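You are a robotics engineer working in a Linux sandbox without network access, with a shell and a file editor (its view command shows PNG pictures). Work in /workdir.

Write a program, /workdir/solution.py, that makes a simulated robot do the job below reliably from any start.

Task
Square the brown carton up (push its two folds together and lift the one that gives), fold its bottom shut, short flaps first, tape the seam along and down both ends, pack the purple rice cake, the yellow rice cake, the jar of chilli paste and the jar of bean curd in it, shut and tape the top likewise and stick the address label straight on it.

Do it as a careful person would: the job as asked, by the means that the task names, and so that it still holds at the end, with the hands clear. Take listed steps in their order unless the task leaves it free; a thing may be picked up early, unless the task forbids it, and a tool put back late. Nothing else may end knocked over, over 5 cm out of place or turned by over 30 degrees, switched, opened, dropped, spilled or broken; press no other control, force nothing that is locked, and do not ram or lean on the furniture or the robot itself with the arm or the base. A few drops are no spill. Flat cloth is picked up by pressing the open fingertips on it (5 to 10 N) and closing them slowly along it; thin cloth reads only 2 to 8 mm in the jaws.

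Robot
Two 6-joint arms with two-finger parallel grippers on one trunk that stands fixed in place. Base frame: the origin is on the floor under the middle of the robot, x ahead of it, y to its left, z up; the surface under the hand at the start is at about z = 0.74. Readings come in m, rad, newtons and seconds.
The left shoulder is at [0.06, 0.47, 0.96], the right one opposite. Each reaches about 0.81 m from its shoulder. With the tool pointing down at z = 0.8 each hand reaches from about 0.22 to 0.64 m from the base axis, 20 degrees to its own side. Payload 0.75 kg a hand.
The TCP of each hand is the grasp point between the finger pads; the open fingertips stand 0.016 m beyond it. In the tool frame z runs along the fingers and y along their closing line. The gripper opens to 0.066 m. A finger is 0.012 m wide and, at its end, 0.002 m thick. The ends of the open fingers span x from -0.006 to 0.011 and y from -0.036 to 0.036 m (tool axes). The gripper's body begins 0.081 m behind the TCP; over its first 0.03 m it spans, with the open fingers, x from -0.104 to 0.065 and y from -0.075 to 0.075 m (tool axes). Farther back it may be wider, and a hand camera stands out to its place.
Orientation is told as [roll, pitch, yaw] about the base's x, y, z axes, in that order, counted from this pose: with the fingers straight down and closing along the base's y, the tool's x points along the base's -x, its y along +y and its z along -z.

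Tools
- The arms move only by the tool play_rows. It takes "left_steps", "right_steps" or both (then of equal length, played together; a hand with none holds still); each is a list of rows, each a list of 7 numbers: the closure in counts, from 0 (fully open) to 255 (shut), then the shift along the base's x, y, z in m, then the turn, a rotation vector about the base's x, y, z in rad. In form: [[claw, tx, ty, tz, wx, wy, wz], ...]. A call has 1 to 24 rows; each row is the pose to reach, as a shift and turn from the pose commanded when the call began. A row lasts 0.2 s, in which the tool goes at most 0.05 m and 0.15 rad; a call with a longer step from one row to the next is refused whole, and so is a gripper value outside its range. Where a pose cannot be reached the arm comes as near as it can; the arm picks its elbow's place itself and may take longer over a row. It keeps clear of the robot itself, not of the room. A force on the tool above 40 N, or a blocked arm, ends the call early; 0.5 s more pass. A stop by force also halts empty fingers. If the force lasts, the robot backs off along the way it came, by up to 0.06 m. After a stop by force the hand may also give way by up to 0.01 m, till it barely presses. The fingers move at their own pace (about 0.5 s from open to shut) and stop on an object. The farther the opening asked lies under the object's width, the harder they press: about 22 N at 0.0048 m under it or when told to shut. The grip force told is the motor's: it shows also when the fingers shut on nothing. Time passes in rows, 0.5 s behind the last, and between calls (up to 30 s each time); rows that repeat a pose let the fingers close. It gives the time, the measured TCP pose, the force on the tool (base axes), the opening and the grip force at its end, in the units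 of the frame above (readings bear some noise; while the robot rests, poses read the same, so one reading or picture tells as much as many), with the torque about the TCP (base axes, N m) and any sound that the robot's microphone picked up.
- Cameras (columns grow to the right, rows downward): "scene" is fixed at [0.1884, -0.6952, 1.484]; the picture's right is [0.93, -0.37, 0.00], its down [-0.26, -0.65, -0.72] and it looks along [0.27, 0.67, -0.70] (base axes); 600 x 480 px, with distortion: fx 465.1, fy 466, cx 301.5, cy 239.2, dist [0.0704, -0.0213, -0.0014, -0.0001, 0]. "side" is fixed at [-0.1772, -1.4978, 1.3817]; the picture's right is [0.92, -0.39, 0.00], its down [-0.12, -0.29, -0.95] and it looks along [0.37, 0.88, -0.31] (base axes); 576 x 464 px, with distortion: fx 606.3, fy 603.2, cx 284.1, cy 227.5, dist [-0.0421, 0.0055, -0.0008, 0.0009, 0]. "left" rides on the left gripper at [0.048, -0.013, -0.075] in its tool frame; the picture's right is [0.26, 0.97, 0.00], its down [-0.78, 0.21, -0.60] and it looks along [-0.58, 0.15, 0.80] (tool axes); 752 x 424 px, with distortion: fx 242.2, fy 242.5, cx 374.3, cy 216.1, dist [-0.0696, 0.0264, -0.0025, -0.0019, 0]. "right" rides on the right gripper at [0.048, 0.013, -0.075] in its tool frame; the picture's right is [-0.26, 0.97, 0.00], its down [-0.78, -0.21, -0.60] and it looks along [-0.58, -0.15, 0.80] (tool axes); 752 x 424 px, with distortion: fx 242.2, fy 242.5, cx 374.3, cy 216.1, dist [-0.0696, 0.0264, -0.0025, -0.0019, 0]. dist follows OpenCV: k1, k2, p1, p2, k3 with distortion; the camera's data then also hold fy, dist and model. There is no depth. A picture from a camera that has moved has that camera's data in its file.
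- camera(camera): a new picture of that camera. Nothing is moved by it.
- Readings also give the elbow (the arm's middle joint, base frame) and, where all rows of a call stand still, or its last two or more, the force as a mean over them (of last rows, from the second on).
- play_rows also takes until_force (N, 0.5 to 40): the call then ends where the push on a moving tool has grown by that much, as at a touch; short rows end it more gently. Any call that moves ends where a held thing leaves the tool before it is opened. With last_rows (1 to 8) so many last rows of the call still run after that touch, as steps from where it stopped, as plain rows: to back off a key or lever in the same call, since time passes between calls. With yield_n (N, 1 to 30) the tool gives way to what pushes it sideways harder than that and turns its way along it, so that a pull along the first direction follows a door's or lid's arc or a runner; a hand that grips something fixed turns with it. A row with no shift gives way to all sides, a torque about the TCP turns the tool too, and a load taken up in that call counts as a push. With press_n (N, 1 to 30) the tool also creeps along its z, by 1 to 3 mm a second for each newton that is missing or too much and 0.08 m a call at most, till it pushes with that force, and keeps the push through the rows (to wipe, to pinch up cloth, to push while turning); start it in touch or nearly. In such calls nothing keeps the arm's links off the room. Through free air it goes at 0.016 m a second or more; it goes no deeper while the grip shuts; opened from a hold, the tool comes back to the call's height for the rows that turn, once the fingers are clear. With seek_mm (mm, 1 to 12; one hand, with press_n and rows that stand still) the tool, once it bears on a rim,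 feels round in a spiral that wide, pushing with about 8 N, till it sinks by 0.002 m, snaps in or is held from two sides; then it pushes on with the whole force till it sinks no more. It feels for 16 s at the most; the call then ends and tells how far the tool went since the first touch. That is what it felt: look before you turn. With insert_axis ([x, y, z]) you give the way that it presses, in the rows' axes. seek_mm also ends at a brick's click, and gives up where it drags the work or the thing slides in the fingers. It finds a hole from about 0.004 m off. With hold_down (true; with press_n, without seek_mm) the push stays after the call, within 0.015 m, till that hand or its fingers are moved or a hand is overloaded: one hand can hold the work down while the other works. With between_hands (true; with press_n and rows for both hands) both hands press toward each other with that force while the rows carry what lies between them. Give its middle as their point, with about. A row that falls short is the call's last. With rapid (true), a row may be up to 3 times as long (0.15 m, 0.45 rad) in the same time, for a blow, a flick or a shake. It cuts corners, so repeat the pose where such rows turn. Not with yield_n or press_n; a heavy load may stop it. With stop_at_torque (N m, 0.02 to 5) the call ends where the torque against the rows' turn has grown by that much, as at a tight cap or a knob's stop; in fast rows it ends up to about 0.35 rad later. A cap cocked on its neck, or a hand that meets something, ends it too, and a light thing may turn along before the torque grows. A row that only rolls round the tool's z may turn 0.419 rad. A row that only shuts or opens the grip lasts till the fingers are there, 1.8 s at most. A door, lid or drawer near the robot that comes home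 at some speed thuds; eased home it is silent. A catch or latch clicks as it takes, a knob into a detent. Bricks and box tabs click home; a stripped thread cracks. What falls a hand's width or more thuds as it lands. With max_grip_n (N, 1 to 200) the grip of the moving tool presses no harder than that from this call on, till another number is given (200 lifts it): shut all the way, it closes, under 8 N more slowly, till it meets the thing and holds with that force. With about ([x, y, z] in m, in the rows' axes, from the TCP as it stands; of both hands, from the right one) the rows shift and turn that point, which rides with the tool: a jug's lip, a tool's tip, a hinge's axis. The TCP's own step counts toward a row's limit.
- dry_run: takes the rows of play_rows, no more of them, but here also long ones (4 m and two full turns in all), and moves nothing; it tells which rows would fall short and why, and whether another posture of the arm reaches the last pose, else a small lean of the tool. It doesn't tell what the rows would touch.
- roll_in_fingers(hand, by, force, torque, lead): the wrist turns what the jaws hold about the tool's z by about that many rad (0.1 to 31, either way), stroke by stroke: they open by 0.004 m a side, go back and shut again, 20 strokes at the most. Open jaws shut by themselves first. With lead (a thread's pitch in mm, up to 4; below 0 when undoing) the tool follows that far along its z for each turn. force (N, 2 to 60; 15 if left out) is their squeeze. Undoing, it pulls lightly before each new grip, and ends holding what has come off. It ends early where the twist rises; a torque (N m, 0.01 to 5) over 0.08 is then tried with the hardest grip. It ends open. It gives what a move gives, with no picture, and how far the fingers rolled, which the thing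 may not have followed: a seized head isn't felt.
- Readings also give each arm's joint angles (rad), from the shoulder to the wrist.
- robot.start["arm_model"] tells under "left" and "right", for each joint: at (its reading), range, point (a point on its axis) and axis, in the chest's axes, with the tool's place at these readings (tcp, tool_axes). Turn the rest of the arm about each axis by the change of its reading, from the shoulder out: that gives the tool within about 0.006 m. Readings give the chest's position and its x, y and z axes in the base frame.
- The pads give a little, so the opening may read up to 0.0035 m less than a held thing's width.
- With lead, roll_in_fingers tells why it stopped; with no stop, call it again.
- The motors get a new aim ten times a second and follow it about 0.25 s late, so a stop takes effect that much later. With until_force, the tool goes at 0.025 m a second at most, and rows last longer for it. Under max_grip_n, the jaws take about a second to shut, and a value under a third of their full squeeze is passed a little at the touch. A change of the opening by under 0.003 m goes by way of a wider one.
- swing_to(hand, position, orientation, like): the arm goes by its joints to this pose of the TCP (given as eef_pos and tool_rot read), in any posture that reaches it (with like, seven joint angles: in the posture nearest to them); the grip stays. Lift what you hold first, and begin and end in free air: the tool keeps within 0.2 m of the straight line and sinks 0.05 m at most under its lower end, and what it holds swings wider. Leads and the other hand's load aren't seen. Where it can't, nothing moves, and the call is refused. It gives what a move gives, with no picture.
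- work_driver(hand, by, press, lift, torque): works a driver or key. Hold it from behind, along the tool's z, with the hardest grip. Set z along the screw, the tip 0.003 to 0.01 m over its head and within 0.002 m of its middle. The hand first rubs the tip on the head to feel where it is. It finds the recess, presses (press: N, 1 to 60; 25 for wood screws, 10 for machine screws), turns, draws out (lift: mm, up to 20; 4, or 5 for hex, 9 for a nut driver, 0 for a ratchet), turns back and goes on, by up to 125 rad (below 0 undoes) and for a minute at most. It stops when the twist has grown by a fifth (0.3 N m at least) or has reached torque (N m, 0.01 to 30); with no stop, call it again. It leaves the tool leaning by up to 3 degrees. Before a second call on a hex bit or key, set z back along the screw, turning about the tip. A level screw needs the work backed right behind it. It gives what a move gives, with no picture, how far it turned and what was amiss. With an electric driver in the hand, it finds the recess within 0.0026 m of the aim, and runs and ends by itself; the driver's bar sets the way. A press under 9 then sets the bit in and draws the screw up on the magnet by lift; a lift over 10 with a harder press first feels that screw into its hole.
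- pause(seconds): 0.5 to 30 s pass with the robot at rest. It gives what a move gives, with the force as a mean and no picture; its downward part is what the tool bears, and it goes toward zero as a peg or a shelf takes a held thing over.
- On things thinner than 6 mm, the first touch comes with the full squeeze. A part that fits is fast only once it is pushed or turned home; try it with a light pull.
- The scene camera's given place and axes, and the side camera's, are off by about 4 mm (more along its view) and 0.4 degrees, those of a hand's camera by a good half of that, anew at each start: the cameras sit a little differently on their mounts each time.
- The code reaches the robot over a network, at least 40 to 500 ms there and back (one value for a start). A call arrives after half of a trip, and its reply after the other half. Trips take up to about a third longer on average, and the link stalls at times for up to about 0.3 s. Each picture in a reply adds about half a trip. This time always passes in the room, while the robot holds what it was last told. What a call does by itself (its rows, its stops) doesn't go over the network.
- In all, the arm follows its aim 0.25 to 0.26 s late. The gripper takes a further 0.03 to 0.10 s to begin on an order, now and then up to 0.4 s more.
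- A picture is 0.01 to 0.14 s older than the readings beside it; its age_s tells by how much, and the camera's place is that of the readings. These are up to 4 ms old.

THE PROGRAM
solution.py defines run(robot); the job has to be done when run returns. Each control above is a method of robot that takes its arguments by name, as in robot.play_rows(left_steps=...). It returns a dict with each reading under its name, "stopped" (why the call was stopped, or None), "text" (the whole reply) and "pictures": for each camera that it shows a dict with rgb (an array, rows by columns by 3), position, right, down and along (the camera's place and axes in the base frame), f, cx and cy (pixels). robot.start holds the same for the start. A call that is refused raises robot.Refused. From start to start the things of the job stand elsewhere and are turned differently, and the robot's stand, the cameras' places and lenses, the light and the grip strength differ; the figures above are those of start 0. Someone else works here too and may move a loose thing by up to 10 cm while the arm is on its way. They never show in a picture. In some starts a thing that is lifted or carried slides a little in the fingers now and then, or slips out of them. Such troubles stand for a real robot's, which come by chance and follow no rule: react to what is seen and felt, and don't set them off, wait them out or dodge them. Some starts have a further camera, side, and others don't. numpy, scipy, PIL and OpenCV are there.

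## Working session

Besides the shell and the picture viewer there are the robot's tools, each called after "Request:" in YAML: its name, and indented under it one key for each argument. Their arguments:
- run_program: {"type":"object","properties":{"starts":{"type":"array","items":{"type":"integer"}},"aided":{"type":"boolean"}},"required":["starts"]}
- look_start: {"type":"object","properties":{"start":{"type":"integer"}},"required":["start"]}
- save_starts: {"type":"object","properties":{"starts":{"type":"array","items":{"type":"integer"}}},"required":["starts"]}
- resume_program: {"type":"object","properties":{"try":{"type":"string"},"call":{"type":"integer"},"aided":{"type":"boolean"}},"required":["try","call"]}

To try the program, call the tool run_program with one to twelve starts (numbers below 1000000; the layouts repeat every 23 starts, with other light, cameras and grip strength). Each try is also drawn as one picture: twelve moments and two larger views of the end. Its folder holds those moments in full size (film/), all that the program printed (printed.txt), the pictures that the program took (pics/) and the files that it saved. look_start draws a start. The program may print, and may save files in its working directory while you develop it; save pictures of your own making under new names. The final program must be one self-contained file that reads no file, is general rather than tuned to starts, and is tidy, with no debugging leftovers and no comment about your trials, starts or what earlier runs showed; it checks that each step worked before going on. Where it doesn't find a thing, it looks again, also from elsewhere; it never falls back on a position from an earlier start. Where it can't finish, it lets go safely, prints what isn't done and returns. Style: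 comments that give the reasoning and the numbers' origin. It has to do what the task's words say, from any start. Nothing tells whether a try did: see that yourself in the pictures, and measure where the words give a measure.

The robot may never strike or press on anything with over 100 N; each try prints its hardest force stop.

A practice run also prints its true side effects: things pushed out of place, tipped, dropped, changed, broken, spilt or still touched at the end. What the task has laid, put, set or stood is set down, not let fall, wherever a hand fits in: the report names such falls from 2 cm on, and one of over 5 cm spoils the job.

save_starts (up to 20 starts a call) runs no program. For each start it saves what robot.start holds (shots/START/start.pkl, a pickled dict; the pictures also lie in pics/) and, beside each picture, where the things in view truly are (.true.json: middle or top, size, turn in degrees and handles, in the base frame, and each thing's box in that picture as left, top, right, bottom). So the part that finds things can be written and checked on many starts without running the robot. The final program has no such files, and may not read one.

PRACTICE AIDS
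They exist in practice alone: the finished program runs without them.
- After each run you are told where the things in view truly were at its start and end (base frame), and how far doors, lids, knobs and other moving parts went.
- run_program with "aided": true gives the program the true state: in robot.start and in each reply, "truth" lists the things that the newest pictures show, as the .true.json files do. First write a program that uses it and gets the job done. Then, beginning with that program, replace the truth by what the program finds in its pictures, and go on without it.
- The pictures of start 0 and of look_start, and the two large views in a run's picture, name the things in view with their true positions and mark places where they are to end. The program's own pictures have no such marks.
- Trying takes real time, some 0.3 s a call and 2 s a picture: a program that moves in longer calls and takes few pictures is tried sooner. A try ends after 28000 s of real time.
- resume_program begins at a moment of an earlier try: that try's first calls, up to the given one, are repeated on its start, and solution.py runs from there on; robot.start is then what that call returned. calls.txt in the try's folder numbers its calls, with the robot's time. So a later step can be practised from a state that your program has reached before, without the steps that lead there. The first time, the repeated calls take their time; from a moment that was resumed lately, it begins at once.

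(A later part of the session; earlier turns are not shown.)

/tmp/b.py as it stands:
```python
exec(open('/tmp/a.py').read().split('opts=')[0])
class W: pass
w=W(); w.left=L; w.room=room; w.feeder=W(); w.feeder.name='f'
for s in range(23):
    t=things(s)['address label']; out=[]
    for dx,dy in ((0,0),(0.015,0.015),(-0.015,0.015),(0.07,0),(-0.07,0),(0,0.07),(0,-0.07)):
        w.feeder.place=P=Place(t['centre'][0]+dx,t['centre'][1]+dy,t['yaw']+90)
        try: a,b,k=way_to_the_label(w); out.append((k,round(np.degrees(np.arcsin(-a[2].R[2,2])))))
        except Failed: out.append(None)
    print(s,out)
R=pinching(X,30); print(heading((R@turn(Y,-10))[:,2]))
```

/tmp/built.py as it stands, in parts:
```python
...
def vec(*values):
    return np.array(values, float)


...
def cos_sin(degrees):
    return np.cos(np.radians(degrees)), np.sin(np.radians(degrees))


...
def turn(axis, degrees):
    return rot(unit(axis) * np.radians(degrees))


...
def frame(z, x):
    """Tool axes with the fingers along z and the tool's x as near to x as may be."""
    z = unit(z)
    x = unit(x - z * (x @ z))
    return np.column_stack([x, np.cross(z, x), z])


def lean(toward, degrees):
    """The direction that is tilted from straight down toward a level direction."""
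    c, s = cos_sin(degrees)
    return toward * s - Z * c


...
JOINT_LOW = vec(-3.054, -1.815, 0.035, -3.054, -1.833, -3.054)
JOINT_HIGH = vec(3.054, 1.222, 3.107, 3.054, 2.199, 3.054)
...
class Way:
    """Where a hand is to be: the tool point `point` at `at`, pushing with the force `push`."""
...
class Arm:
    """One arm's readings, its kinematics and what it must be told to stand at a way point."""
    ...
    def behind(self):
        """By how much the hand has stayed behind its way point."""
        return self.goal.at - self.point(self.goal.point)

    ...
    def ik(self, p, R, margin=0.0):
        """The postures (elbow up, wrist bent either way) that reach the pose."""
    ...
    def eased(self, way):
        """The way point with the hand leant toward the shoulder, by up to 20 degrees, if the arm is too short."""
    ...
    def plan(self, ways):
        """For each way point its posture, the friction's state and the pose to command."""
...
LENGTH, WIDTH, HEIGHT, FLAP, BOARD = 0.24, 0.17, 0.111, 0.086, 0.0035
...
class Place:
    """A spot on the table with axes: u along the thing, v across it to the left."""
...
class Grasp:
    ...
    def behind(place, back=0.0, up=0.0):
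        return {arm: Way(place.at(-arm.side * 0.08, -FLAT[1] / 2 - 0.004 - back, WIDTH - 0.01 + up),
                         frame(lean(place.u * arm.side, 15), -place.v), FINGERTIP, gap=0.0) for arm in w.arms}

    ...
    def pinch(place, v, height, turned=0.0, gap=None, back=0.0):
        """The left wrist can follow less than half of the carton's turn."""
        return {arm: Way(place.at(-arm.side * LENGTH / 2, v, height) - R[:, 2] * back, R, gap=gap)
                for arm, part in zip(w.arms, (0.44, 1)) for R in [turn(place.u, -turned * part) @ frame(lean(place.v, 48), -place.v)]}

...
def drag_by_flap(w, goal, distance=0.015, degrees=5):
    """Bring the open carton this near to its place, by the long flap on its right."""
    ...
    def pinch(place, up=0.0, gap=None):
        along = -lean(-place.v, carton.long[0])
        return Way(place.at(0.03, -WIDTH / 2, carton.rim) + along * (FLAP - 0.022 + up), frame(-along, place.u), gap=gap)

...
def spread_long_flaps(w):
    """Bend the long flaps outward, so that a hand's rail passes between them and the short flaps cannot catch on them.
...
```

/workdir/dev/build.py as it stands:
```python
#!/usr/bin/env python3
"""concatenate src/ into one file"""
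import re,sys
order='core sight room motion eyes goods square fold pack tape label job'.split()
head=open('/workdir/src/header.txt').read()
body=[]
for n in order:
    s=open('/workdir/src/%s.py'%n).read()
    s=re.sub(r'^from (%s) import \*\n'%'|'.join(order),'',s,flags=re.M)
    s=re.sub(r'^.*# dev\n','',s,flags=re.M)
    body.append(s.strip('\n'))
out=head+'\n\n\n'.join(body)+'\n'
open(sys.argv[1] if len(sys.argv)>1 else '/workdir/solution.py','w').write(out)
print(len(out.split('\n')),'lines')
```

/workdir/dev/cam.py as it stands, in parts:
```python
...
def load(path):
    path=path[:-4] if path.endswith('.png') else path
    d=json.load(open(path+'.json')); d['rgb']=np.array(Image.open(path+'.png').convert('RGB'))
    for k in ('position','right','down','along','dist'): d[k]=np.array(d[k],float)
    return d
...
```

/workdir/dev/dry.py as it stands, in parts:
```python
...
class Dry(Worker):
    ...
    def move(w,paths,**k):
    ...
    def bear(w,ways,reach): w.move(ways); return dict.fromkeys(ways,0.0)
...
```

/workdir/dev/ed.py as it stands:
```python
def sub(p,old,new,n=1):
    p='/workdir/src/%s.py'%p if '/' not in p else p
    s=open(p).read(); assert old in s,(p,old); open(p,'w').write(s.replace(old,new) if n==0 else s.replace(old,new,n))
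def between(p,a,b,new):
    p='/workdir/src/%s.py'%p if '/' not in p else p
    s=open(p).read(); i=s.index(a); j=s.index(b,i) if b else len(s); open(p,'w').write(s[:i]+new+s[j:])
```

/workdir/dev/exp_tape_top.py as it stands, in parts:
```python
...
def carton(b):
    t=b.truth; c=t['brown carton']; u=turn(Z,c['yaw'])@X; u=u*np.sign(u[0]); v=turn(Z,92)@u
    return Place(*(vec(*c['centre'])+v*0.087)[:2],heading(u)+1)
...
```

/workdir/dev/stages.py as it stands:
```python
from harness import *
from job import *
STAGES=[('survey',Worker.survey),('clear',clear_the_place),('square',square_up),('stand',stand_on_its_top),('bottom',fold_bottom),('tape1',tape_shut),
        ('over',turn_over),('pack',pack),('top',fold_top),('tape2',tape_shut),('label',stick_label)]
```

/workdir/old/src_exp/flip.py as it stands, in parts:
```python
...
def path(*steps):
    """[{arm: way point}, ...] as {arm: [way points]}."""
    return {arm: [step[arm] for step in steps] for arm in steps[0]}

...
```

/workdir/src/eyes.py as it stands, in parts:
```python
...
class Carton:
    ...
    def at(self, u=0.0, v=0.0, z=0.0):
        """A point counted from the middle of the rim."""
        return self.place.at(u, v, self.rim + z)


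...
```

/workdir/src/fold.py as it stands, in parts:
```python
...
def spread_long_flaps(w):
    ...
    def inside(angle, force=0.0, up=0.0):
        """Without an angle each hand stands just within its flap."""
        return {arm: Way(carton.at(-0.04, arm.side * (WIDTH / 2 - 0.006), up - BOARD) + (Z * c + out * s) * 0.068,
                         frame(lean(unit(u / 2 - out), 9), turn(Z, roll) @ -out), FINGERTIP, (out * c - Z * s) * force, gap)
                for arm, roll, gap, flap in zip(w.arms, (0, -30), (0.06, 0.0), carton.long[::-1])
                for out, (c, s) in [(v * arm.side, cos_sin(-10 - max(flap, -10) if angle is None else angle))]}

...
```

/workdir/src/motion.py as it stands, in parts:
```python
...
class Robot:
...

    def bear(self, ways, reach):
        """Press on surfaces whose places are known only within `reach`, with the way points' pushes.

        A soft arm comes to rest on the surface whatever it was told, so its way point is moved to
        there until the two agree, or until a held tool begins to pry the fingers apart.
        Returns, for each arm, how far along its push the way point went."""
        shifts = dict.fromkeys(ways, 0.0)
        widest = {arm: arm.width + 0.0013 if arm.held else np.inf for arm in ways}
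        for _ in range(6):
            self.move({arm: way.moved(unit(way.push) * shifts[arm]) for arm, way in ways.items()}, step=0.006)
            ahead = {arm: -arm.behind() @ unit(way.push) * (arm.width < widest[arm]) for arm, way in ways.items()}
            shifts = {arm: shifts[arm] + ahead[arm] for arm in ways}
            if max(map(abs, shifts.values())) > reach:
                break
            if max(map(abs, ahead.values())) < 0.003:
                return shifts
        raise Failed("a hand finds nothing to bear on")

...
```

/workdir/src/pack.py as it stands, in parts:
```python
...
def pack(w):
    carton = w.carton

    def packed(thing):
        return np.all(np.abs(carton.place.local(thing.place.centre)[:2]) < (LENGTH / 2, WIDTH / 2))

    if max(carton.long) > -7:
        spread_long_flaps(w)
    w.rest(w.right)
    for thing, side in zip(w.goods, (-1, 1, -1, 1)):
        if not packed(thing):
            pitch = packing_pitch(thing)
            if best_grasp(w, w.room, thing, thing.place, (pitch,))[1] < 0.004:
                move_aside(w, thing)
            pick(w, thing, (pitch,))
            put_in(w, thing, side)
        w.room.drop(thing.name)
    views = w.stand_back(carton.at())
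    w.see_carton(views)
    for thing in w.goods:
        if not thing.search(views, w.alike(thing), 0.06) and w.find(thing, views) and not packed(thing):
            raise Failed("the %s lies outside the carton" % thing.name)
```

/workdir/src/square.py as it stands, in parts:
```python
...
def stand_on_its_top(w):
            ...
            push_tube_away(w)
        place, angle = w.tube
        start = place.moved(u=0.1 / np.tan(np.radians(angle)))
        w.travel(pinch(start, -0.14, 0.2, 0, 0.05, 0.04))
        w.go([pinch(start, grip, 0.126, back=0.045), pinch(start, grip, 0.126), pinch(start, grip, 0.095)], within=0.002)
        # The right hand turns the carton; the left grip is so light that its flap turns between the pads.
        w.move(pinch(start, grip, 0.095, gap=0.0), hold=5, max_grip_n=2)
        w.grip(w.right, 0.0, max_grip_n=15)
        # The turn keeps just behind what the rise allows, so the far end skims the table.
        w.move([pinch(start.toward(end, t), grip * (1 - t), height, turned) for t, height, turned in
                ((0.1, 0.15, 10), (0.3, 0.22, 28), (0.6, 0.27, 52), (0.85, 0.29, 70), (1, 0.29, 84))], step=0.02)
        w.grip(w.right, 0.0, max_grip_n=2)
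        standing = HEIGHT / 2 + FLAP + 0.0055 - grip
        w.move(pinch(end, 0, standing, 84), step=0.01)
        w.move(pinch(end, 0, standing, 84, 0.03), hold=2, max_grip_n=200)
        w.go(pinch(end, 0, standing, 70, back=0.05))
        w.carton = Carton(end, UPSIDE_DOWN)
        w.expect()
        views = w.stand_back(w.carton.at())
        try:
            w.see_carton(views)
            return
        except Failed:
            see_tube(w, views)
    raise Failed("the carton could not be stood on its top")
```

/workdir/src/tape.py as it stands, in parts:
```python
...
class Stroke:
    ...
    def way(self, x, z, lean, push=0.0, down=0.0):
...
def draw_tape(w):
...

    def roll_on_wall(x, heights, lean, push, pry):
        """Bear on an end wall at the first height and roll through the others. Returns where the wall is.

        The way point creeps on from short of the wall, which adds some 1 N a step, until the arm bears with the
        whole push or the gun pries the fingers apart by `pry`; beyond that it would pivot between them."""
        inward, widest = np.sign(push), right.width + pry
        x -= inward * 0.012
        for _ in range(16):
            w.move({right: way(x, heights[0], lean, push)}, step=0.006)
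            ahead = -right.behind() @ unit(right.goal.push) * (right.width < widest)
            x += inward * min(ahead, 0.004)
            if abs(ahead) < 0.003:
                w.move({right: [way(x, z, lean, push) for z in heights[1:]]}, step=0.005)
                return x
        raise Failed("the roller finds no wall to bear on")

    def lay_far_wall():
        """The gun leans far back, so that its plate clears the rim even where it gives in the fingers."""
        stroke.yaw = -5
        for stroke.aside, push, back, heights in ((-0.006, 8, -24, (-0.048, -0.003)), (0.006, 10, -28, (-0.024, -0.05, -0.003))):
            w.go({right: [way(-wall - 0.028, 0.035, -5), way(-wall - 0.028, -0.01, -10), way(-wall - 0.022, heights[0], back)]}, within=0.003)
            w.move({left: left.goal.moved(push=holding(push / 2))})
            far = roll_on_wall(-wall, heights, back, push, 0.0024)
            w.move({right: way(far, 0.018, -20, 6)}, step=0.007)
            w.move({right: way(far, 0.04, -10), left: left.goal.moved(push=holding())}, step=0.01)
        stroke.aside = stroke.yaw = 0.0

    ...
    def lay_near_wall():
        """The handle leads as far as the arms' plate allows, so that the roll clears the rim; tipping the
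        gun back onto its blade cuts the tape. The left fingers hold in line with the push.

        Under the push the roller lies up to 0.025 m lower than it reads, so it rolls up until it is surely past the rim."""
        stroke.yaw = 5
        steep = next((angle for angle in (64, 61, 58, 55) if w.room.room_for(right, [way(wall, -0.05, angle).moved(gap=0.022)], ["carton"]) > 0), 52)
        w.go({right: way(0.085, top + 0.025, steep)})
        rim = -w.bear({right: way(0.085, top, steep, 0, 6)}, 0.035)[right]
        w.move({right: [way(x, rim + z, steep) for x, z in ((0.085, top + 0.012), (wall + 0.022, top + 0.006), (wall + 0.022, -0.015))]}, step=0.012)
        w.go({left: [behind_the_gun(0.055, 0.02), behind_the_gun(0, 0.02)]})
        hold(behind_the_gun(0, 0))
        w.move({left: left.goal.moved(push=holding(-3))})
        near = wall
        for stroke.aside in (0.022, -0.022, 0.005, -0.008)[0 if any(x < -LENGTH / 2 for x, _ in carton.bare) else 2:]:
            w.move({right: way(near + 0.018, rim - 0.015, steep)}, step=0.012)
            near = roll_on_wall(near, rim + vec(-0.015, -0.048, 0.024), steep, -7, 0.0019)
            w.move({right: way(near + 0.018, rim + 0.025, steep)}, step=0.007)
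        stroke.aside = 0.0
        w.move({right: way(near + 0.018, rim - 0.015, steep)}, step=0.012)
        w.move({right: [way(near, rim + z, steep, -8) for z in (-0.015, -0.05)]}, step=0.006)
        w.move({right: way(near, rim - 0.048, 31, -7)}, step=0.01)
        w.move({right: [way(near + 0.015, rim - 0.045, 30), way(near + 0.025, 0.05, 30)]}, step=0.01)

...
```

```bash
cd /workdir; for s in 79 80 81 82 83 84 85 86 87 88 94; do echo "== $s"; awk '/done taping the bottom/{on=1} on&&/carton fit_carton/{printf "%s %s %s %s | ", $5,$6,$7,$8} on&&/done /{print $3,$4,$5}  on&&/spread_long_flaps:1816/{printf "SPREAD "}' runs/097_start$s/trace.txt | cut -c1-260; done; sed -n '/^class Plan/,/^def /p' src/goods.py | head -80
```

```text
== 79
taping the bottom
[ 0.408 -0.025] [-29. | turning it over
SPREAD [ 0.413 -0.027] [-30. | [ 0.411 -0.024] [-30. | packing @432 
[ 0.408 -0.024] [-30. | folding the top
[ 0.404 -0.027] [-28. | [ 0.404 -0.026] [-28. | [ 0.401 -0.026] [-27. | [ 0.401 -0.026] [-27. | taping the top
sticking the label
== 80
taping the bottom
[ 0.437 -0.043] [-30. | [ 0.406 -0.024] [-32. | turning it over
SPREAD [ 0.409 -0.023] [-33. | [ 0.408 -0.021] [-33. | packing @534 
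[ 0.408 -0.022] [-33. | folding the top
[ 0.404 -0.017] [-31. | [ 0.403 -0.017] [-31. | [ 0.406 -0.018] [-32. | [ 0.406 -0.018] [-32. | taping the top
sticking the label
== 81
taping the bottom
[ 0.4 -0.024] [-31. | turning it over
SPREAD [ 0.403 -0.023] [-30. | [ 0.402 -0.02 ] | packing @594 
[ 0.403 -0.021] [-30. | folding the top
[ 0.396 -0.02 ] | [ 0.395 -0.02 ] | [ 0.39 -0.025] [-28. | [ 0.39 -0.027] [-28. | taping the top
sticking the label
== 82
taping the bottom
[ 0.392 -0.008] [-34. | [ 0.396 -0.009] [-32. | [ 0.394 -0.012] [-32. | turning it over
SPREAD [0.412 0.011] [-38. -2. | [0.405 0.013] [-38. -1. | packing @531 
[0.406 0.014] [-38. -2. | folding the top
[0.399 0.022] [-36. -0. | [0.4 0.023] [-36. -1. | [0.398 0.021] [-37. -1. | [0.398 0.021] [-37. -1. | taping the top
sticking the label
== 83
taping the bottom
[ 0.396 -0.046] [-24. | [ 0.403 -0.02 ] | turning it over
SPREAD [0.431 0.01 ] [-38. | [0.427 0.011] [-38. -1. | packing @412 
[0.428 0.01 ] [-38. | folding the top
[0.424 0.012] [-35. -1. | [0.425 0.013] [-35. -1. | [0.422 0.012] [-36. -1. | [0.422 0.011] [-36. -1. | taping the top
== 84
taping the bottom
[ 0.422 -0.03 ] | [ 0.405 -0.023] [-33. | turning it over
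SPREAD [ 0.409 -0.016] [-35. | [ 0.409 -0.015] [-35. | packing @427 
[ 0.41 -0.014] [-35. | folding the top
[ 0.407 -0.011] [-32. | [ 0.406 -0.011] [-32. | [ 0.405 -0.013] [-32. | [ 0.405 -0.013] [-32. | taping the top
sticking the label
== 85
taping the bottom
[ 0.393 -0.027] [-31. | turning it over
SPREAD [ 0.397 -0.027] [-31. | [ 0.398 -0.021] [-30. | packing @587 
[ 0.397 -0.019] [-30. | folding the top
[ 0.39 -0.02] [-31. | [ 0.389 -0.021] [-31. | [ 0.388 -0.023] [-30. | [ 0.388 -0.023] [-30. | [ 0.388 -0.023] [-30. | [ 0.388 -0.023] [-30. | [ 0.388 -0.022] [-30. | [ 0.389 -0.022] [-30. | taping the top
sticking the label
== 86
taping the bottom
[ 0.401 -0.025] [-34. | turning it over
SPREAD [ 0.403 -0.022] [-34. | [ 0.4 -0.022] [-34. | packing @419 
[ 0.401 -0.021] [-34. | folding the top
[ 0.397 -0.018] [-33. | [ 0.397 -0.017] [-33. | [ 0.397 -0.019] [-33. | [ 0.397 -0.018] [-33. | taping the top
sticking the label
== 87
taping the bottom
[ 0.403 -0.025] [-32. | turning it over
SPREAD [ 0.409 -0.021] [-32. | [ 0.409 -0.019] [-31. | packing @395 
[ 0.407 -0.018] [-32. | folding the top
[ 0.403 -0.018] [-30. | [ 0.403 -0.017] [-30. | [ 0.4 -0.018] [-29. | [ 0.396 -0.022] [-29. | taping the top
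sticking the label
== 88
taping the bottom
[ 0.393 -0.025] [-33. | turning it over
SPREAD [ 0.394 -0.025] [-33. | [ 0.392 -0.025] [-33. | packing @393 
[ 0.393 -0.025] [-33. | folding the top
[ 0.388 -0.024] [-33. | [ 0.388 -0.023] [-33. | [ 0.385 -0.025] [-32. | [ 0.385 -0.025] [-32. | [ 0.384 -0.026] [-32. | [ 0.384 -0.026] [-32. | [ 0.387 -0.027] [-31. | [ 0.387 -0.027] [-31. | taping the top
sticking the label
== 94
taping the bottom
[ 0.379 -0.07 ] | [ 0.39 -0.079] [-37. | turning it over
SPREAD [ 0.394 -0.077] [-39. | [ 0.395 -0.067] [-38. | packing @573 
[ 0.397 -0.067] [-38. | folding the top
[ 0.391 -0.057] [-38. | [ 0.392 -0.056] [-38. | [ 0.391 -0.057] [-38. | [ 0.392 -0.057] [-38. | taping the top
sticking the label
class Plan:
    """The carton's places during the job.

    They lie where both arms reach with bent wrists, and as far to the right as the feeder demands.
    For taping the seam runs at a slant, so that the gun passes the arms' plate at its near end."""

    def __init__(self, w):
        feeder, neighbours = feeder_shape(w.feeder.place), Room()
        fixed = [part for thing in (w.feeder, w.gun, w.leaflet) if thing.place for part in thing.shape(thing.place)]
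        neighbours.put("fixed", fixed)
        self.gun = None

        def first_clear(places, margin):
            gaps = [min(separation([place.box((LENGTH, WIDTH, UPSIDE_DOWN))], feeder), margin) for place in places]
            return places[int(np.argmax(gaps))]

        def flat_fits(place):
            """Both hands have to get in beside the folds; apart from that, the usual place is best."""
            gaps = [neighbours.room_for(arm, [arm.eased(way)]) for arm, way in beside_the_folds(w, place).items()]
            unusual = np.linalg.norm((place.values - (0.445, -0.13, -90)) * (2, 1, 0.006))
            return min(*gaps, separation(flat_shape(place), fixed) - 0.005, 0.011) - 0.05 * unusual

        shifts = np.arange(0, 0.071, 0.005)
        self.flat = max(itertools.starmap(Place, itertools.product((0.42, 0.432, 0.445), np.arange(-0.22, -0.07, 0.0075), (-100, -95, -90, -85))),
                        key=flat_fits)
        self.squared = first_clear([Place(0.437, -0.12 - shift, -90) for shift in shifts], 0.135)
        self.standing = first_clear([Place(0.39, -0.08 - shift, -90) for shift in shifts], 0.06)
        self.taping = first_clear([Place(0.382 - shift / 5, -0.07 - shift, -31 - 50 * shift) for shift in shifts], 0.05)
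        self.packing = first_clear([Place(0.4 - shift / 5, -0.025 - shift, -32 - 100 * shift) for shift in shifts], 0.035)

    def kept_free(self, flat):
        """The space that the carton and the left hand beside it need, the flat carton's way included."""
        return [np.vstack(flat_shape(flat) + flat_shape(self.flat)), self.flat.box((0.08, 0.09, 0.1), u=-FLAT[0] / 2),
                self.squared.box((0.24, 0.12, 0.1), u=-LENGTH / 2), self.standing.box((LENGTH + 0.04, WIDTH + 0.04, 0.1)),
                *(place.box((LENGTH + 0.04, WIDTH + 0.05, 0.1)) for place in (self.taping, self.packing))]


# ---------------------------------------------------------------- the goods

def is_round(thing):
```

```bash
cd /workdir; cat src/goods.py; cat /tmp/t83.py
```

```text
from eyes import *

# ---------------------------------------------------------------- where the work is done


def beside_the_folds(w, flat, height=0.0):
    """Fingertips that stand ready to squeeze the flat carton from both sides."""
    return {arm: Way(flat.at(-arm.side * (FLAT[0] / 2 + 0.012), 0, height), frame(lean(inward, tilt), -inward), TOE, gap=0.03)
            for arm, tilt in zip(w.arms, (6, 15)) for inward in [flat.u * arm.side]}


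class Plan:
    """The carton's places during the job.

    They lie where both arms reach with bent wrists, and as far to the right as the feeder demands.
    For taping the seam runs at a slant, so that the gun passes the arms' plate at its near end."""

    def __init__(self, w):
        feeder, neighbours = feeder_shape(w.feeder.place), Room()
        fixed = [part for thing in (w.feeder, w.gun, w.leaflet) if thing.place for part in thing.shape(thing.place)]
        neighbours.put("fixed", fixed)
        self.gun = None

        def first_clear(places, margin):
            gaps = [min(separation([place.box((LENGTH, WIDTH, UPSIDE_DOWN))], feeder), margin) for place in places]
            return places[int(np.argmax(gaps))]

        def flat_fits(place):
            """Both hands have to get in beside the folds; apart from that, the usual place is best."""
            gaps = [neighbours.room_for(arm, [arm.eased(way)]) for arm, way in beside_the_folds(w, place).items()]
            unusual = np.linalg.norm((place.values - (0.445, -0.13, -90)) * (2, 1, 0.006))
            return min(*gaps, separation(flat_shape(place), fixed) - 0.005, 0.011) - 0.05 * unusual

        shifts = np.arange(0, 0.071, 0.005)
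        self.flat = max(itertools.starmap(Place, itertools.product((0.42, 0.432, 0.445), np.arange(-0.22, -0.07, 0.0075), (-100, -95, -90, -85))),
                        key=flat_fits)
        self.squared = first_clear([Place(0.437, -0.12 - shift, -90) for shift in shifts], 0.135)
        self.standing = first_clear([Place(0.39, -0.08 - shift, -90) for shift in shifts], 0.06)
        self.taping = first_clear([Place(0.382 - shift / 5, -0.07 - shift, -31 - 50 * shift) for shift in shifts], 0.05)
        self.packing = first_clear([Place(0.4 - shift / 5, -0.025 - shift, -32 - 100 * shift) for shift in shifts], 0.035)

    def kept_free(self, flat):
        """The space that the carton and the left hand beside it need, the flat carton's way included."""
        return [np.vstack(flat_shape(flat) + flat_shape(self.flat)), self.flat.box((0.08, 0.09, 0.1), u=-FLAT[0] / 2),
                self.squared.box((0.24, 0.12, 0.1), u=-LENGTH / 2), self.standing.box((LENGTH + 0.04, WIDTH + 0.04, 0.1)),
                *(place.box((LENGTH + 0.04, WIDTH + 0.05, 0.1)) for place in (self.taping, self.packing))]


# ---------------------------------------------------------------- the goods

def is_round(thing):
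    return thing.shape is jar_shape


def grasp_height(thing):
    return {jar_shape: 0.04, lying_jar_shape: JAR_RADIUS, cake_shape: 0.021}[thing.shape]


class Grasp:
    """The left hand's fingers astride one of the goods, leaning by `pitch` toward the heading `yaw`."""

    def __init__(self, thing, place, yaw, pitch):
        self.yaw, self.pitch = yaw, pitch
        toward = turn(Z, yaw) @ X
        # A cake is held beyond its middle, so that the hand stays clear of the carton's near end.
        at = place.at(z=grasp_height(thing)) + toward * 0.012 * (thing.shape is cake_shape)
        self.way = Way(at, frame(lean(toward, pitch), -toward), gap=FULL_OPENING)

    def back(self, distance):
        return self.way.moved(-self.way.R[:, 2] * distance, gap=FULL_OPENING)


def packing_pitch(thing):
    """The lean that lets the hand's body pass over the carton's flaps while the thing stands level in it."""
    return 30 if isinstance(thing, Jar) else 15


def best_grasp(w, room, thing, place, pitches):
    """The grasp with the most room round the hand, and that room."""
    outward = heading(place.centre - w.left.shoulder)
    best = (-np.inf, None, -1.0)
    for pitch in pitches:
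        for yaw in outward + np.arange(-120, 121, 10) if is_round(thing) else (place.yaw, place.yaw + 180):
            grasp = Grasp(thing, place, yaw, pitch)
            ways = [grasp.back(distance) for distance in (0, 0.03, 0.07)] + [grasp.way.moved(Z * 0.05)]
            clear = room.room_for(w.left, ways, [thing.name])
            score = min(clear, 0.015) - 1e-5 * abs(wrap(yaw - outward)) - 1e-4 * abs(pitch - pitches[0])
            best = max(best, (score, grasp, clear), key=lambda entry: entry[0])
    return best[1:]


def room_when_packed(w, thing, place):
    """The room round the hand that takes the thing from this place when the carton stands open."""
    room = w.room.plus("carton", carton_shape(w.plan.packing, UPRIGHT, (0, 0), (-30, -30)))
    for gone in (w.flat, *w.goods[:w.goods.index(thing)]):
        room.drop(gone.name)
    return best_grasp(w, room, thing, place, (packing_pitch(thing),))[1]


def drag_clear(w, thing, pitches):
    """Where the fingers cannot get round one of the goods, they press on its top and drag it to where they can."""
    left, start = w.left, thing.place

    def on_top(place, toward, pitch, up=0.0):
        return Way(place.at(z=np.ptp(thing.shape(place)[0][:, 2]) + up), frame(lean(toward, pitch), -toward), FINGERTIP, gap=0.035)

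    def worth(end):
        """Room for the grasp at the end, on a short way that leads into nothing."""
        gaps = [w.room.distances(thing.shape(start.toward(end, t))[0], [thing.name]).min() for t in np.linspace(0, 1, 5)]
        if min(gaps) < min(gaps[0], 0.01) - 0.002 or w.on_table(thing.shape(end)[0]) < 0.02:
            return -1.0
        return min(best_grasp(w, w.room, thing, end, pitches)[1], 0.02) - 0.05 * np.linalg.norm(end.centre - start.centre)

    end = max((start.moved(*vec(*cos_sin(angle)) * far) for far in (0.04, 0.07, 0.1) for angle in range(0, 360, 30)), key=worth)
    stance = max(itertools.product((start.v, -start.v), (0, 15, -15, 30, -30, 45)),
                 key=lambda stance: min(w.room.room_for(left, [on_top(place, *stance, up) for place in (start, end) for up in (0, 0.07)], [thing.name]), 0.02))
    w.travel({left: on_top(start, *stance, 0.07)})
    if w.find(thing, [w.view("left", left)], 0.05, left) and thing.place.near(start, 0.04, 180):
        start = Place(*thing.place.centre[:2], start.yaw)
        w.go({left: on_top(start, *stance, 0.015)}, within=0.003)
        down = w.bear({left: on_top(start, *stance).moved(push=-Z * 7)}, 0.02)[left]
        w.move({left: on_top(end, *stance, -down).moved(push=unit(end.centre - start.centre) * 3 - Z * 7)}, step=0.01)
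        w.go({left: on_top(end, *stance, 0.07)})
        w.note(thing, end)


def pick(w, thing, pitches):
    """Take one of the goods, after a last look from just in front of it. Returns the grasp."""
    left = w.left
    for count in range(7):
        planned, shape = thing.place, thing.shape
        grasp, clear = best_grasp(w, w.room, thing, planned, pitches)
        # The hand's model is some millimetres too large; after a second look a tight grasp is tried too.
        if clear < (-0.012 if count == 1 else -0.004):
            if count:
                drag_clear(w, thing, pitches)
            w.find_again(thing, left)
            continue
        w.travel({left: grasp.back(0.07)})
        if not w.find(thing, [w.view("left", left)], 0.05, left):
            # From afar a jar on its side can pass for an upright one.
            if count:
                thing.fall()
            w.find_again(thing, left)
            continue
        if thing.shape is not shape or not thing.place.near(planned, 0.025, 180 if is_round(thing) else 15):
            continue
        turned = 0 if is_round(thing) else wrap(thing.place.yaw - planned.yaw, 180)
        grasp = Grasp(thing, thing.place, grasp.yaw + turned, grasp.pitch)
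        w.go({left: grasp.back(0.05)}, within=0.002)
        if w.move({left: grasp.way}, step=0.015) and left.behind() @ grasp.way.R[:, 2] < 0.01:
            w.grip(left, 0.0)
            if 0.042 < left.width < 0.058:
                points = (thing.shape(thing.place)[0][::3] - grasp.way.p) @ grasp.way.R
                left.carry(thing, 2.2, points.mean(axis=0), points)
                w.room.drop(thing.name)
                w.go({left: grasp.way.moved(Z * 0.05)}, step=0.02)
                return grasp
            w.grip(left, FULL_OPENING)
        w.go({left: grasp.back(0.07)})
    raise Failed("the %s could not be gripped" % thing.name)


def free_spot(w, thing, pitch):
    """A place on the table, out of the way, from which the thing can be packed later; and the grasp there."""
    busy = w.plan.kept_free(w.flat.place or w.plan.flat)
    others = [part for other in (*w.goods, w.feeder) if other is not thing and other.place for part in other.shape(other.place)]
    crowd = Room().plus("others", others).plus("work", busy)
    spots = []
    for x, y, yaw in itertools.product(np.arange(0.3, 0.65, 0.02), np.arange(0.14, 0.62, 0.02), (0,) if is_round(thing) else range(-90, 90, 30)):
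        place = Place(x, y, yaw)
        points = thing.shape(place)[0]
        if w.on_table(points) > 0.03:
            spots.append((min(crowd.distances(points).min(), 0.045) - 0.03 * np.hypot(x - 0.42, y - 0.3), place))
    for _, place in sorted(spots, key=lambda spot: -spot[0])[:300]:
        grasp, clear = best_grasp(w, w.room, thing, place, (pitch,))
        if clear > 0.012 and room_when_packed(w, thing, place) > 0.018:
            return place, grasp
    raise Failed("there is no room to set the %s down" % thing.name)


def set_aside(w, thing, pitch):
    """Set what the left hand holds down on a free spot."""
    left = w.left
    place, grasp = free_spot(w, thing, pitch)
    w.travel({left: grasp.way.moved(Z * 0.05)}, pace=0.7)
    w.move({left: grasp.way.moved(-Z * 0.001)}, step=0.012)
    left.empty()
    w.grip(left, FULL_OPENING)
    w.note(thing, place)
    w.go({left: grasp.back(0.07)})


def move_aside(w, thing):
    first = packing_pitch(thing)
    set_aside(w, thing, pick(w, thing, (first, 15, 0, -15, -30, 40, 50, 60)).pitch)


def clear_the_place(w):
    """Goods that would be in the carton's way, or out of reach beside it, go further left; the freest first."""
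    w.plan = w.plan or Plan(w)
    busy = w.plan.kept_free(w.flat.place)
    for _ in range(2 * len(w.goods)):
        in_the_way = [thing for thing in w.goods if separation(thing.shape(thing.place), busy) < 0.008
                      or room_when_packed(w, thing, thing.place) < 0.008]
        if not in_the_way:
            return
        move_aside(w, max(in_the_way, key=lambda thing: best_grasp(w, w.room, thing, thing.place, (15, -15))[1]))
    raise Failed("the goods could not be cleared away")
import sys; sys.path[:0]=['/workdir/dev']
from built_marks import *
for s in (83,79,80,81,82,84,85,86,87,88,94):
    w=state('097_%d'%s,'taping the top')
    a,b,askew=way_to_the_label(w); ways=a+b
    print(s,w.carton.place.values.round(3),w.plan.packing.values.round(3),w.feeder.place.values.round(3),askew,'%.3f'%w.room.room_for(w.left,ways,[w.feeder.name]),'no carton %.3f'%w.room.room_for(w.left,ways,[w.feeder.name,'carton']), round(np.degrees(np.arcsin(-a[2].R[2,2]))))
```

```bash
cd /workdir; python3 - <<'E'
import sys; sys.path.insert(0,'dev')
from ed import *
sub('motion','''    def bear(self, ways, reach):
        """Press on surfaces whose places are known only within `reach`, with the way points' pushes.

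        A soft arm comes to rest on the surface whatever it was told, so its way point is moved to
        there until the two agree, or until a held tool begins to pry the fingers apart.
        Returns, for each arm, how far along its push the way point went."""
        shifts = dict.fromkeys(ways, 0.0)
        widest = {arm: arm.width + 0.0013 if arm.held else np.inf for arm in ways}
        for _ in range(6):
''','''    def bear(self, ways, reach, stride=np.inf, pry=0.0013):
        """Press on surfaces whose places are known only within `reach`, with the way points' pushes.

        A soft arm comes to rest on the surface whatever it was told, so its way point is moved to there, by up to `stride`
        at a time, until the two agree; or until a held tool pries the fingers apart by `pry`, before it pivots between them.
        Returns, for each arm, how far along its push the way point went."""
        shifts = dict.fromkeys(ways, 0.0)
        widest = {arm: arm.width + pry if arm.held else np.inf for arm in ways}
        for _ in range(6 + int(reach / stride)):
''')
sub('motion','shifts = {arm: shifts[arm] + ahead[arm] for arm in ways}','shifts = {arm: shifts[arm] + min(ahead[arm], stride) for arm in ways}')
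between('tape','    def roll_on_wall(x, heights, lean, push, pry):','    def lay_far_wall():','''    def roll_on_wall(x, heights, lean, push, pry):
        """Bear on an end wall at the first height and roll through the others. Returns where the wall is.

        If a strip has not stuck, the gun may have pivoted in a weak grip; the next one comes from short of the wall,
        in strides that add some 1 N each."""
        short, gently = (0.012, (0.004, pry)) if carton.bare else (0.0, ())
        x -= np.sign(push) * short
        x += np.sign(push) * w.bear({right: way(x, heights[0], lean, push)}, 0.045 + short, *gently)[right]
        w.move({right: [way(x, z, lean, push) for z in heights[1:]]}, step=0.005)
        return x

''')
sub('tape','''        w.move({right: [way(x, rim + z, steep) for x, z in ((0.085, top + 0.012), (wall + 0.022, top + 0.006), (wall + 0.022, -0.015))]}, step=0.012)
''','''        w.move({right: way(0.085, rim + top + 0.012, steep)}, step=0.012)
        # A hand that stays high has come down on the top, so the wall is nearer than it reads.
        for near in wall + vec(0, 0.012, 0.024):
            w.move({right: [way(near + 0.022, rim + z, steep) for z in (top + 0.006, -0.015)]}, step=0.012)
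            if right.behind()[2] > -0.014:
                break
''')
sub('tape','''        near = wall
        for stroke.aside in (0.022''','''        for stroke.aside in (0.022''')
sub('tape','''            w.move({right: way(near + 0.018, rim - 0.015, steep)}, step=0.012)
            near = roll_on_wall(near, rim + vec(-0.015, -0.048, 0.024), steep, -7, 0.0019)
''','''            w.move({right: way(near + 0.018, rim - 0.023, steep)}, step=0.012)
            near = roll_on_wall(near, rim + vec(-0.023, -0.048, 0.024), steep, -7, 0.0019)
''')
sub('tape','''        w.move({right: way(near + 0.018, rim - 0.015, steep)}, step=0.012)
        w.move({right: [way(near, rim + z, steep, -8) for z in (-0.015, -0.05)]}, step=0.006)
''','''        w.move({right: way(near + 0.018, rim - 0.02, steep)}, step=0.012)
        w.move({right: [way(near, rim + z, steep, -8) for z in (-0.02, -0.05)]}, step=0.006)
''')
sub('square','''        # The turn keeps just behind what the rise allows, so the far end skims the table.
''','''        # The turn keeps just behind what the rise allows, so the far end skims the table; its lower edge is 0.283 m from the pinch.
''')
sub('square','''((0.1, 0.15, 10), (0.3, 0.22, 28), (0.6, 0.27, 52), (0.85, 0.29, 70), (1, 0.29, 84))], step=0.02)''','''((0.1, 0.15, 10), (0.3, 0.22, 28), (0.6, 0.277, 52), (0.85, 0.305, 70), (1, 0.307, 84))], step=0.02)''')
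sub('square','''        w.move(pinch(end, 0, standing, 84), step=0.01)
''','''        w.move(pinch(end, 0, standing, 84), step=0.01)
        # Hands that stay high are propped up by a carton that has stuck on that edge.
        if np.mean([arm.behind()[2] for arm in w.arms]) < -0.008:
            w.move([pinch(end, 0, height, 84) for height in (0.325, 0.325, standing)], step=0.01)
''')
sub('fold','cos_sin(-10 - max(flap, -10) if angle is None else angle))]}','cos_sin(np.interp(flap, [-10, 0, 25], [0, -10, -45]) if angle is None else angle))]}')
sub('pack','''        spread_long_flaps(w)
''','''        spread_long_flaps(w)
        # Later the carton is too heavy to drag, and the hand needs the room between it and the feeder.
        drag_by_flap(w, w.plan.packing, 0.02, 8)
''')
E
python3 dev/build.py /tmp/b.py && python3 -m py_compile /tmp/b.py; cat dev/dry.py | head -120; time python3 dev/dry.py 0 20 14
```

```text
2572 lines
#!/usr/bin/env python3
"""kinematic dry run of all stages on the layouts: reach and clearance from everything but the carton"""
import sys,os,pickle,traceback,collections; sys.path[:0]=['/workdir/dev','/workdir/src']
from stages import *
import harness, square, tape, vis, t_survey
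from truth import things
def layout(s):
    f='/workdir/dev/layout_%d.pkl'%s
    if os.path.exists(f): return pickle.load(open(f,'rb'))
    V=vis.start_views(s); T=things(s); views=[V[k] for k in ('scene','left','right')]; P={}; others=[]
    for th in things_of_the_job():
        t=t_survey.true_place(T,th.name)
        if t is None:
            p=th.search(views,flat_shape(Place(*P['flat carton']))+others if th.name=='leaflet' else [])
            t=None if p is None else th.fit(views,p).values if th.colours else p.values
        P[th.name]=t
        if t is not None: others+=th.shape(Place(*t))
    green=blobs(grow(np.any([v.sample(v.shows(GREEN),GRID,False) for v in views],axis=0),-2),1000)
    P['table']=ConvexHull(GRID[np.any(green,axis=0)][:,:2]).equations
    pickle.dump(P,open(f,'wb')); return P
class Fake:
    def __init__(s,n): s.start=pickle.load(open('/workdir/shots/%d/start.pkl'%n,'rb')); s.t=0
    def play_rows(s,**k): s.t+=0.8+0.2*len(k.get('left_steps') or k.get('right_steps')); return dict(stopped=None,text='')
    def pause(s,seconds): s.t+=seconds
JOLT=float(os.environ.get('JOLT',0)); RNG=np.random.default_rng()
class Dry(Worker):
    def read(w,r): pass
    def move(w,paths,**k):
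        paths=listed(paths); fr=[f.name for f in traceback.extract_stack() if f.filename.startswith('/workdir/src') and 'motion' not in f.filename and f.name[0]!='<']
        for a,ways in paths.items():
            for way in ways:
                q=a.nearest(way.p,way.R,a.q_goal)
                if q is None: continue
                for name in w.room.faces:
                    if name in('carton','flat carton') or (fr[-1],name) in (('take_gun','tape gun'),('put_gun_back','tape gun')) or fr[-1] in('pick','set_aside') and name in w.busy: continue
                    r=copy.copy(w.room); r.faces={name:w.room.faces[name]}
                    p,R,places,_=a.fk(q); fin=FINGER_BALLS+vec(0,(way.gap if way.gap is not None else a.gap)/2,0,0); balls=np.vstack([HAND_BALLS,fin,fin*vec(1,-1,1,1),a.carried])
                    d=(r.distances(p+balls[:,:3]@R.T)-balls[:,3]).min(); key=(fr[-1],a.name[0],name.split()[-1] if 'rice' not in name else name[:6]); w.worst[key]=min(w.worst.get(key,1),d)
        ok=Robot.move(w,paths,**k)
        for a in paths:
            a.p,a.R,a.q=a.goal.p,a.goal.R,a.q_goal; a.width=max(a.gap,0.05 if a is w.left else 0.022)
        return ok
    def bear(w,ways,reach): w.move(ways); return dict.fromkeys(ways,0.0)
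    def touch(w,directions,reach,**k):
        w.move({a:a.goal.moved(d*0.008) for a,d in directions.items()}); return []
    def view(w,*a): return None
    def look(w,*a): return []
    def find(w,thing,*a): w.busy=[thing.name]; return True
    def fit_carton(w,views,shape,guess,spread,trusted=None):
        guess=vec(*guess[0]); guess[:3]+=JOLT*RNG.choice([-1,1],3)*vec(0.009,0.009,4.5)*(not np.allclose(guess[:3],getattr(w,'last',0))); w.last=guess[:3].copy()
        f=Fit(shape,guess,spread,[]); w.room.put('carton',f.parts); return f
    def best_fit(w,*a): f=w.fit_carton(*a); f.agreement=1; return f
route=Room.route
def logged(room,arm,way,*a,**k):
    r=route(room,arm,way,*a,**k)
    if room.miss>0.012: NOTES.append('route %s %s %d'%([f.name for f in traceback.extract_stack() if f.filename.startswith('/workdir/src') and 'motion' not in f.filename and f.name[0]!='<'][-1],arm.name[0],room.miss*1e3))
    return r
Room.route=logged
ptl=square.part_the_layers
def part(w,rise):
    try: ptl(w,rise)
    except Failed as e:
        if 'did not part' not in str(e): raise RuntimeError(e)
    f=w.flat.place; w.move({w.left:w.left.goal.moved(f.at(-0.205)-w.left.goal.at)}); w.tube=f.moved(u=-WIDTH/2),22
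square.part_the_layers=part
tape.Stroke.align=lambda s,w,rolling=0:0
tape.gap_between_flaps=lambda *a:0.0
bs=tape.bare_spots
def bare(w):
    o=tape.outlines_of; tape.outlines_of=lambda *a,**k:[]
    try: return bs(w)
    finally: tape.outlines_of=o
tape.bare_spots=bare
import label
label.see_label=lambda w,shape,spread,views: np.zeros(len(spread))
Thing.search0=Thing.search
Thing.search=lambda s,views,*a,**k: Thing.search0(s,views,*a,**k) if views else True
import goods
def counted(w,thing,f=goods.move_aside): f(w,thing)
goods.move_aside=counted; import pack as packmod; sys.modules['pack'].move_aside=counted
if __name__=='__main__':
  for s in [int(a) for a in sys.argv[1:]] or range(23):
    P=layout(s); w=Dry(Fake(s)); w.worst={}; w.busy=[]; w.table=P['table']; NOTES=[]
    for k,t in w.things.items():
        if P[k] is not None: w.note(t,Place(*P[k]))
    for name,f in STAGES[1:]:
        try: f(w)
        except Exception as e:
            NOTES.append('FAILED %s %r %s'%(name,e,['%s:%d'%(os.path.basename(f.filename)[:-3],f.lineno) for f in traceback.extract_tb(e.__traceback__)][1:4])); break
    print(s,'t=%.0f'%w.robot.t,'flat %s %d'%(w.plan.flat.values.round(3),1e3*min(Room().plus('f',feeder_shape(Place(*P['label feeder']))+gun_shape(Place(*P['tape gun']))).room_for(a,[a.eased(x)]) for a,x in beside_the_folds(w,w.plan.flat).items())),'pack %.3f'%w.plan.packing.centre[1],*NOTES,'|',*['%s/%s/%s %d'%(*k,d*1e3) for k,d in w.worst.items() if d<-0.005],flush=True)
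0 t=154 flat [  0.432  -0.122 -95.   ] 11 pack -0.025 FAILED stand Failed('the right hand cannot reach [ 0.39  -0.2    1.047]') ['square:261', 'dry:39', 'motion:37'] |
20 t=125 flat [  0.432  -0.1   -90.   ] 11 pack -0.025 FAILED stand Failed('the right hand cannot reach [ 0.39  -0.2    1.047]') ['square:261', 'dry:39', 'motion:37'] | stand_on_its_top/l/slab -6 stand_on_its_top/r/slab -6
14 t=152 flat [  0.445  -0.13  -90.   ] 16 pack -0.025 FAILED stand Failed('the right hand cannot reach [ 0.39  -0.2    1.047]') ['square:261', 'dry:39', 'motion:37'] |
real	0m13.119s
user	0m12.957s
sys	0m0.204s
```

```bash
cd /workdir; sed -i 's/def bear(w,ways,reach): w.move/def bear(w,ways,reach,*a): w.move/' dev/dry.py; cat > /tmp/reach.py <<'E'
import sys,pickle; sys.path[:0]=['/workdir/dev','/workdir/src']
from square import *
start=pickle.load(open('/workdir/shots/0/start.pkl','rb'))
arms=[Arm('left',start),Arm('right',start)]
def pinch(place,v,height,turned):
    return {arm: Way(place.at(-arm.side * LENGTH / 2, v, height), R) for arm, part in zip(arms, (0.44, 1)) for R in [turn(place.u, -turned * part) @ frame(lean(place.v, 48), -place.v)]}
np.set_printoptions(precision=2,suppress=True,linewidth=200)
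for y in (-0.08,-0.15):
  for x in (0.37,0.39,0.41):
    for h in (0.29,0.3,0.31,0.325):
        out=[]
        for t in (60,70,76,80,84):
            r=[]
            for a,way in pinch(Place(x,y,-90),0,h,t).items():
                way=a.eased(way); qs=[q for q in a.ik(way.p,way.R,-0.5) if q[4]>0]
                if not qs: r.append('  --  '); continue
                q=qs[0]; m=np.minimum(q-JOINT_LOW,JOINT_HIGH-q); r.append('%d:%5.2f'%(m.argmin(),m.min()))
            out.append('%d '%t+' '.join(r))
        print(y,x,h,' | '.join(out))
E
python3 /tmp/reach.py
```

```text
-0.08 0.37 0.29 60 1: 0.74 4: 0.48 | 70 4: 0.68 4: 0.31 | 76 4: 0.64 4: 0.22 | 80 4: 0.61 4: 0.15 | 84 4: 0.58 4: 0.09
-0.08 0.37 0.3 60 4: 0.72 4: 0.45 | 70 4: 0.65 4: 0.28 | 76 4: 0.60 4: 0.18 | 80 4: 0.57 4: 0.12 | 84 4: 0.54 4: 0.06
-0.08 0.37 0.31 60 4: 0.68 4: 0.41 | 70 4: 0.61 4: 0.25 | 76 4: 0.56 4: 0.15 | 80 4: 0.53 4: 0.09 | 84 4: 0.50 4: 0.03
-0.08 0.37 0.325 60 4: 0.63 4: 0.36 | 70 4: 0.55 4: 0.19 | 76 4: 0.50 4: 0.10 | 80 4: 0.46 4: 0.04 | 84 4: 0.42 4:-0.03
-0.08 0.39 0.29 60 1: 0.70 4: 0.44 | 70 1: 0.66 4: 0.27 | 76 4: 0.61 4: 0.16 | 80 4: 0.57 4: 0.10 | 84 4: 0.54 4: 0.03
-0.08 0.39 0.3 60 1: 0.69 4: 0.41 | 70 4: 0.62 4: 0.23 | 76 4: 0.57 4: 0.13 | 80 4: 0.53 4: 0.06 | 84 4: 0.49 4:-0.00
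-0.08 0.39 0.31 60 4: 0.66 4: 0.38 | 70 4: 0.58 4: 0.20 | 76 4: 0.53 4: 0.09 | 80 4: 0.49 4: 0.03 | 84 4: 0.46 4:-0.04
-0.08 0.39 0.325 60 4: 0.61 4: 0.32 | 70 4: 0.51 4: 0.14 | 76 4: 0.47 4: 0.04 | 80 4: 0.49 4:-0.03 | 84 4: 0.49 4:-0.10
-0.08 0.41 0.29 60 1: 0.65 4: 0.41 | 70 1: 0.60 4: 0.22 | 76 1: 0.56 4: 0.10 | 80 4: 0.52 4: 0.03 | 84 4: 0.52 4:-0.05
-0.08 0.41 0.3 60 1: 0.64 4: 0.37 | 70 4: 0.58 4: 0.18 | 76 4: 0.52 4: 0.06 | 80 4: 0.52 4:-0.01 | 84 4: 0.53 4:-0.09
-0.08 0.41 0.31 60 1: 0.63 4: 0.33 | 70 4: 0.54 4: 0.14 | 76 4: 0.53 4: 0.02 | 80 4: 0.53 4:-0.06 | 84 4: 0.52 4:-0.08
-0.08 0.41 0.325 60 4: 0.57 4: 0.28 | 70 4: 0.54 4: 0.08 | 76 4: 0.53 4:-0.04 | 80 4: 0.55 4:-0.06 | 84 4: 0.55 4:-0.06
-0.15 0.37 0.29 60 1: 0.51 4: 0.52 | 70 1: 0.51 4: 0.35 | 76 1: 0.51 4: 0.26 | 80 1: 0.52 4: 0.19 | 84 1: 0.52 4: 0.13
-0.15 0.37 0.3 60 1: 0.52 4: 0.49 | 70 1: 0.53 4: 0.32 | 76 1: 0.53 4: 0.23 | 80 1: 0.54 4: 0.16 | 84 1: 0.54 4: 0.10
-0.15 0.37 0.31 60 1: 0.54 4: 0.45 | 70 1: 0.55 4: 0.29 | 76 1: 0.54 4: 0.19 | 80 1: 0.54 4: 0.13 | 84 1: 0.55 4: 0.07
-0.15 0.37 0.325 60 1: 0.56 4: 0.40 | 70 1: 0.57 4: 0.24 | 76 1: 0.58 4: 0.14 | 80 1: 0.57 4: 0.08 | 84 1: 0.57 4: 0.02
-0.15 0.39 0.29 60 1: 0.50 4: 0.49 | 70 1: 0.50 4: 0.32 | 76 1: 0.51 4: 0.22 | 80 1: 0.51 4: 0.15 | 84 1: 0.51 4: 0.09
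-0.15 0.39 0.3 60 1: 0.52 4: 0.46 | 70 1: 0.53 4: 0.29 | 76 1: 0.53 4: 0.19 | 80 1: 0.53 4: 0.12 | 84 1: 0.53 4: 0.06
-0.15 0.39 0.31 60 1: 0.53 4: 0.43 | 70 1: 0.53 4: 0.25 | 76 1: 0.54 4: 0.15 | 80 1: 0.54 4: 0.09 | 84 1: 0.54 4: 0.02
-0.15 0.39 0.325 60 1: 0.55 4: 0.38 | 70 1: 0.56 4: 0.20 | 76 1: 0.56 4: 0.10 | 80 1: 0.56 4: 0.04 | 84 1: 0.56 4:-0.03
-0.15 0.41 0.29 60 1: 0.49 4: 0.46 | 70 1: 0.50 4: 0.28 | 76 1: 0.50 4: 0.17 | 80 1: 0.50 4: 0.10 | 84 1: 0.50 4: 0.03
-0.15 0.41 0.3 60 1: 0.51 4: 0.43 | 70 1: 0.52 4: 0.25 | 76 1: 0.52 4: 0.14 | 80 1: 0.52 4: 0.07 | 84 1: 0.52 4:-0.00
-0.15 0.41 0.31 60 1: 0.52 4: 0.40 | 70 1: 0.53 4: 0.21 | 76 1: 0.53 4: 0.10 | 80 1: 0.53 4: 0.03 | 84 1: 0.53 4:-0.04
-0.15 0.41 0.325 60 1: 0.55 4: 0.35 | 70 1: 0.55 4: 0.16 | 76 1: 0.55 4: 0.05 | 80 1: 0.55 4:-0.02 | 84 1: 0.54 4:-0.09
```

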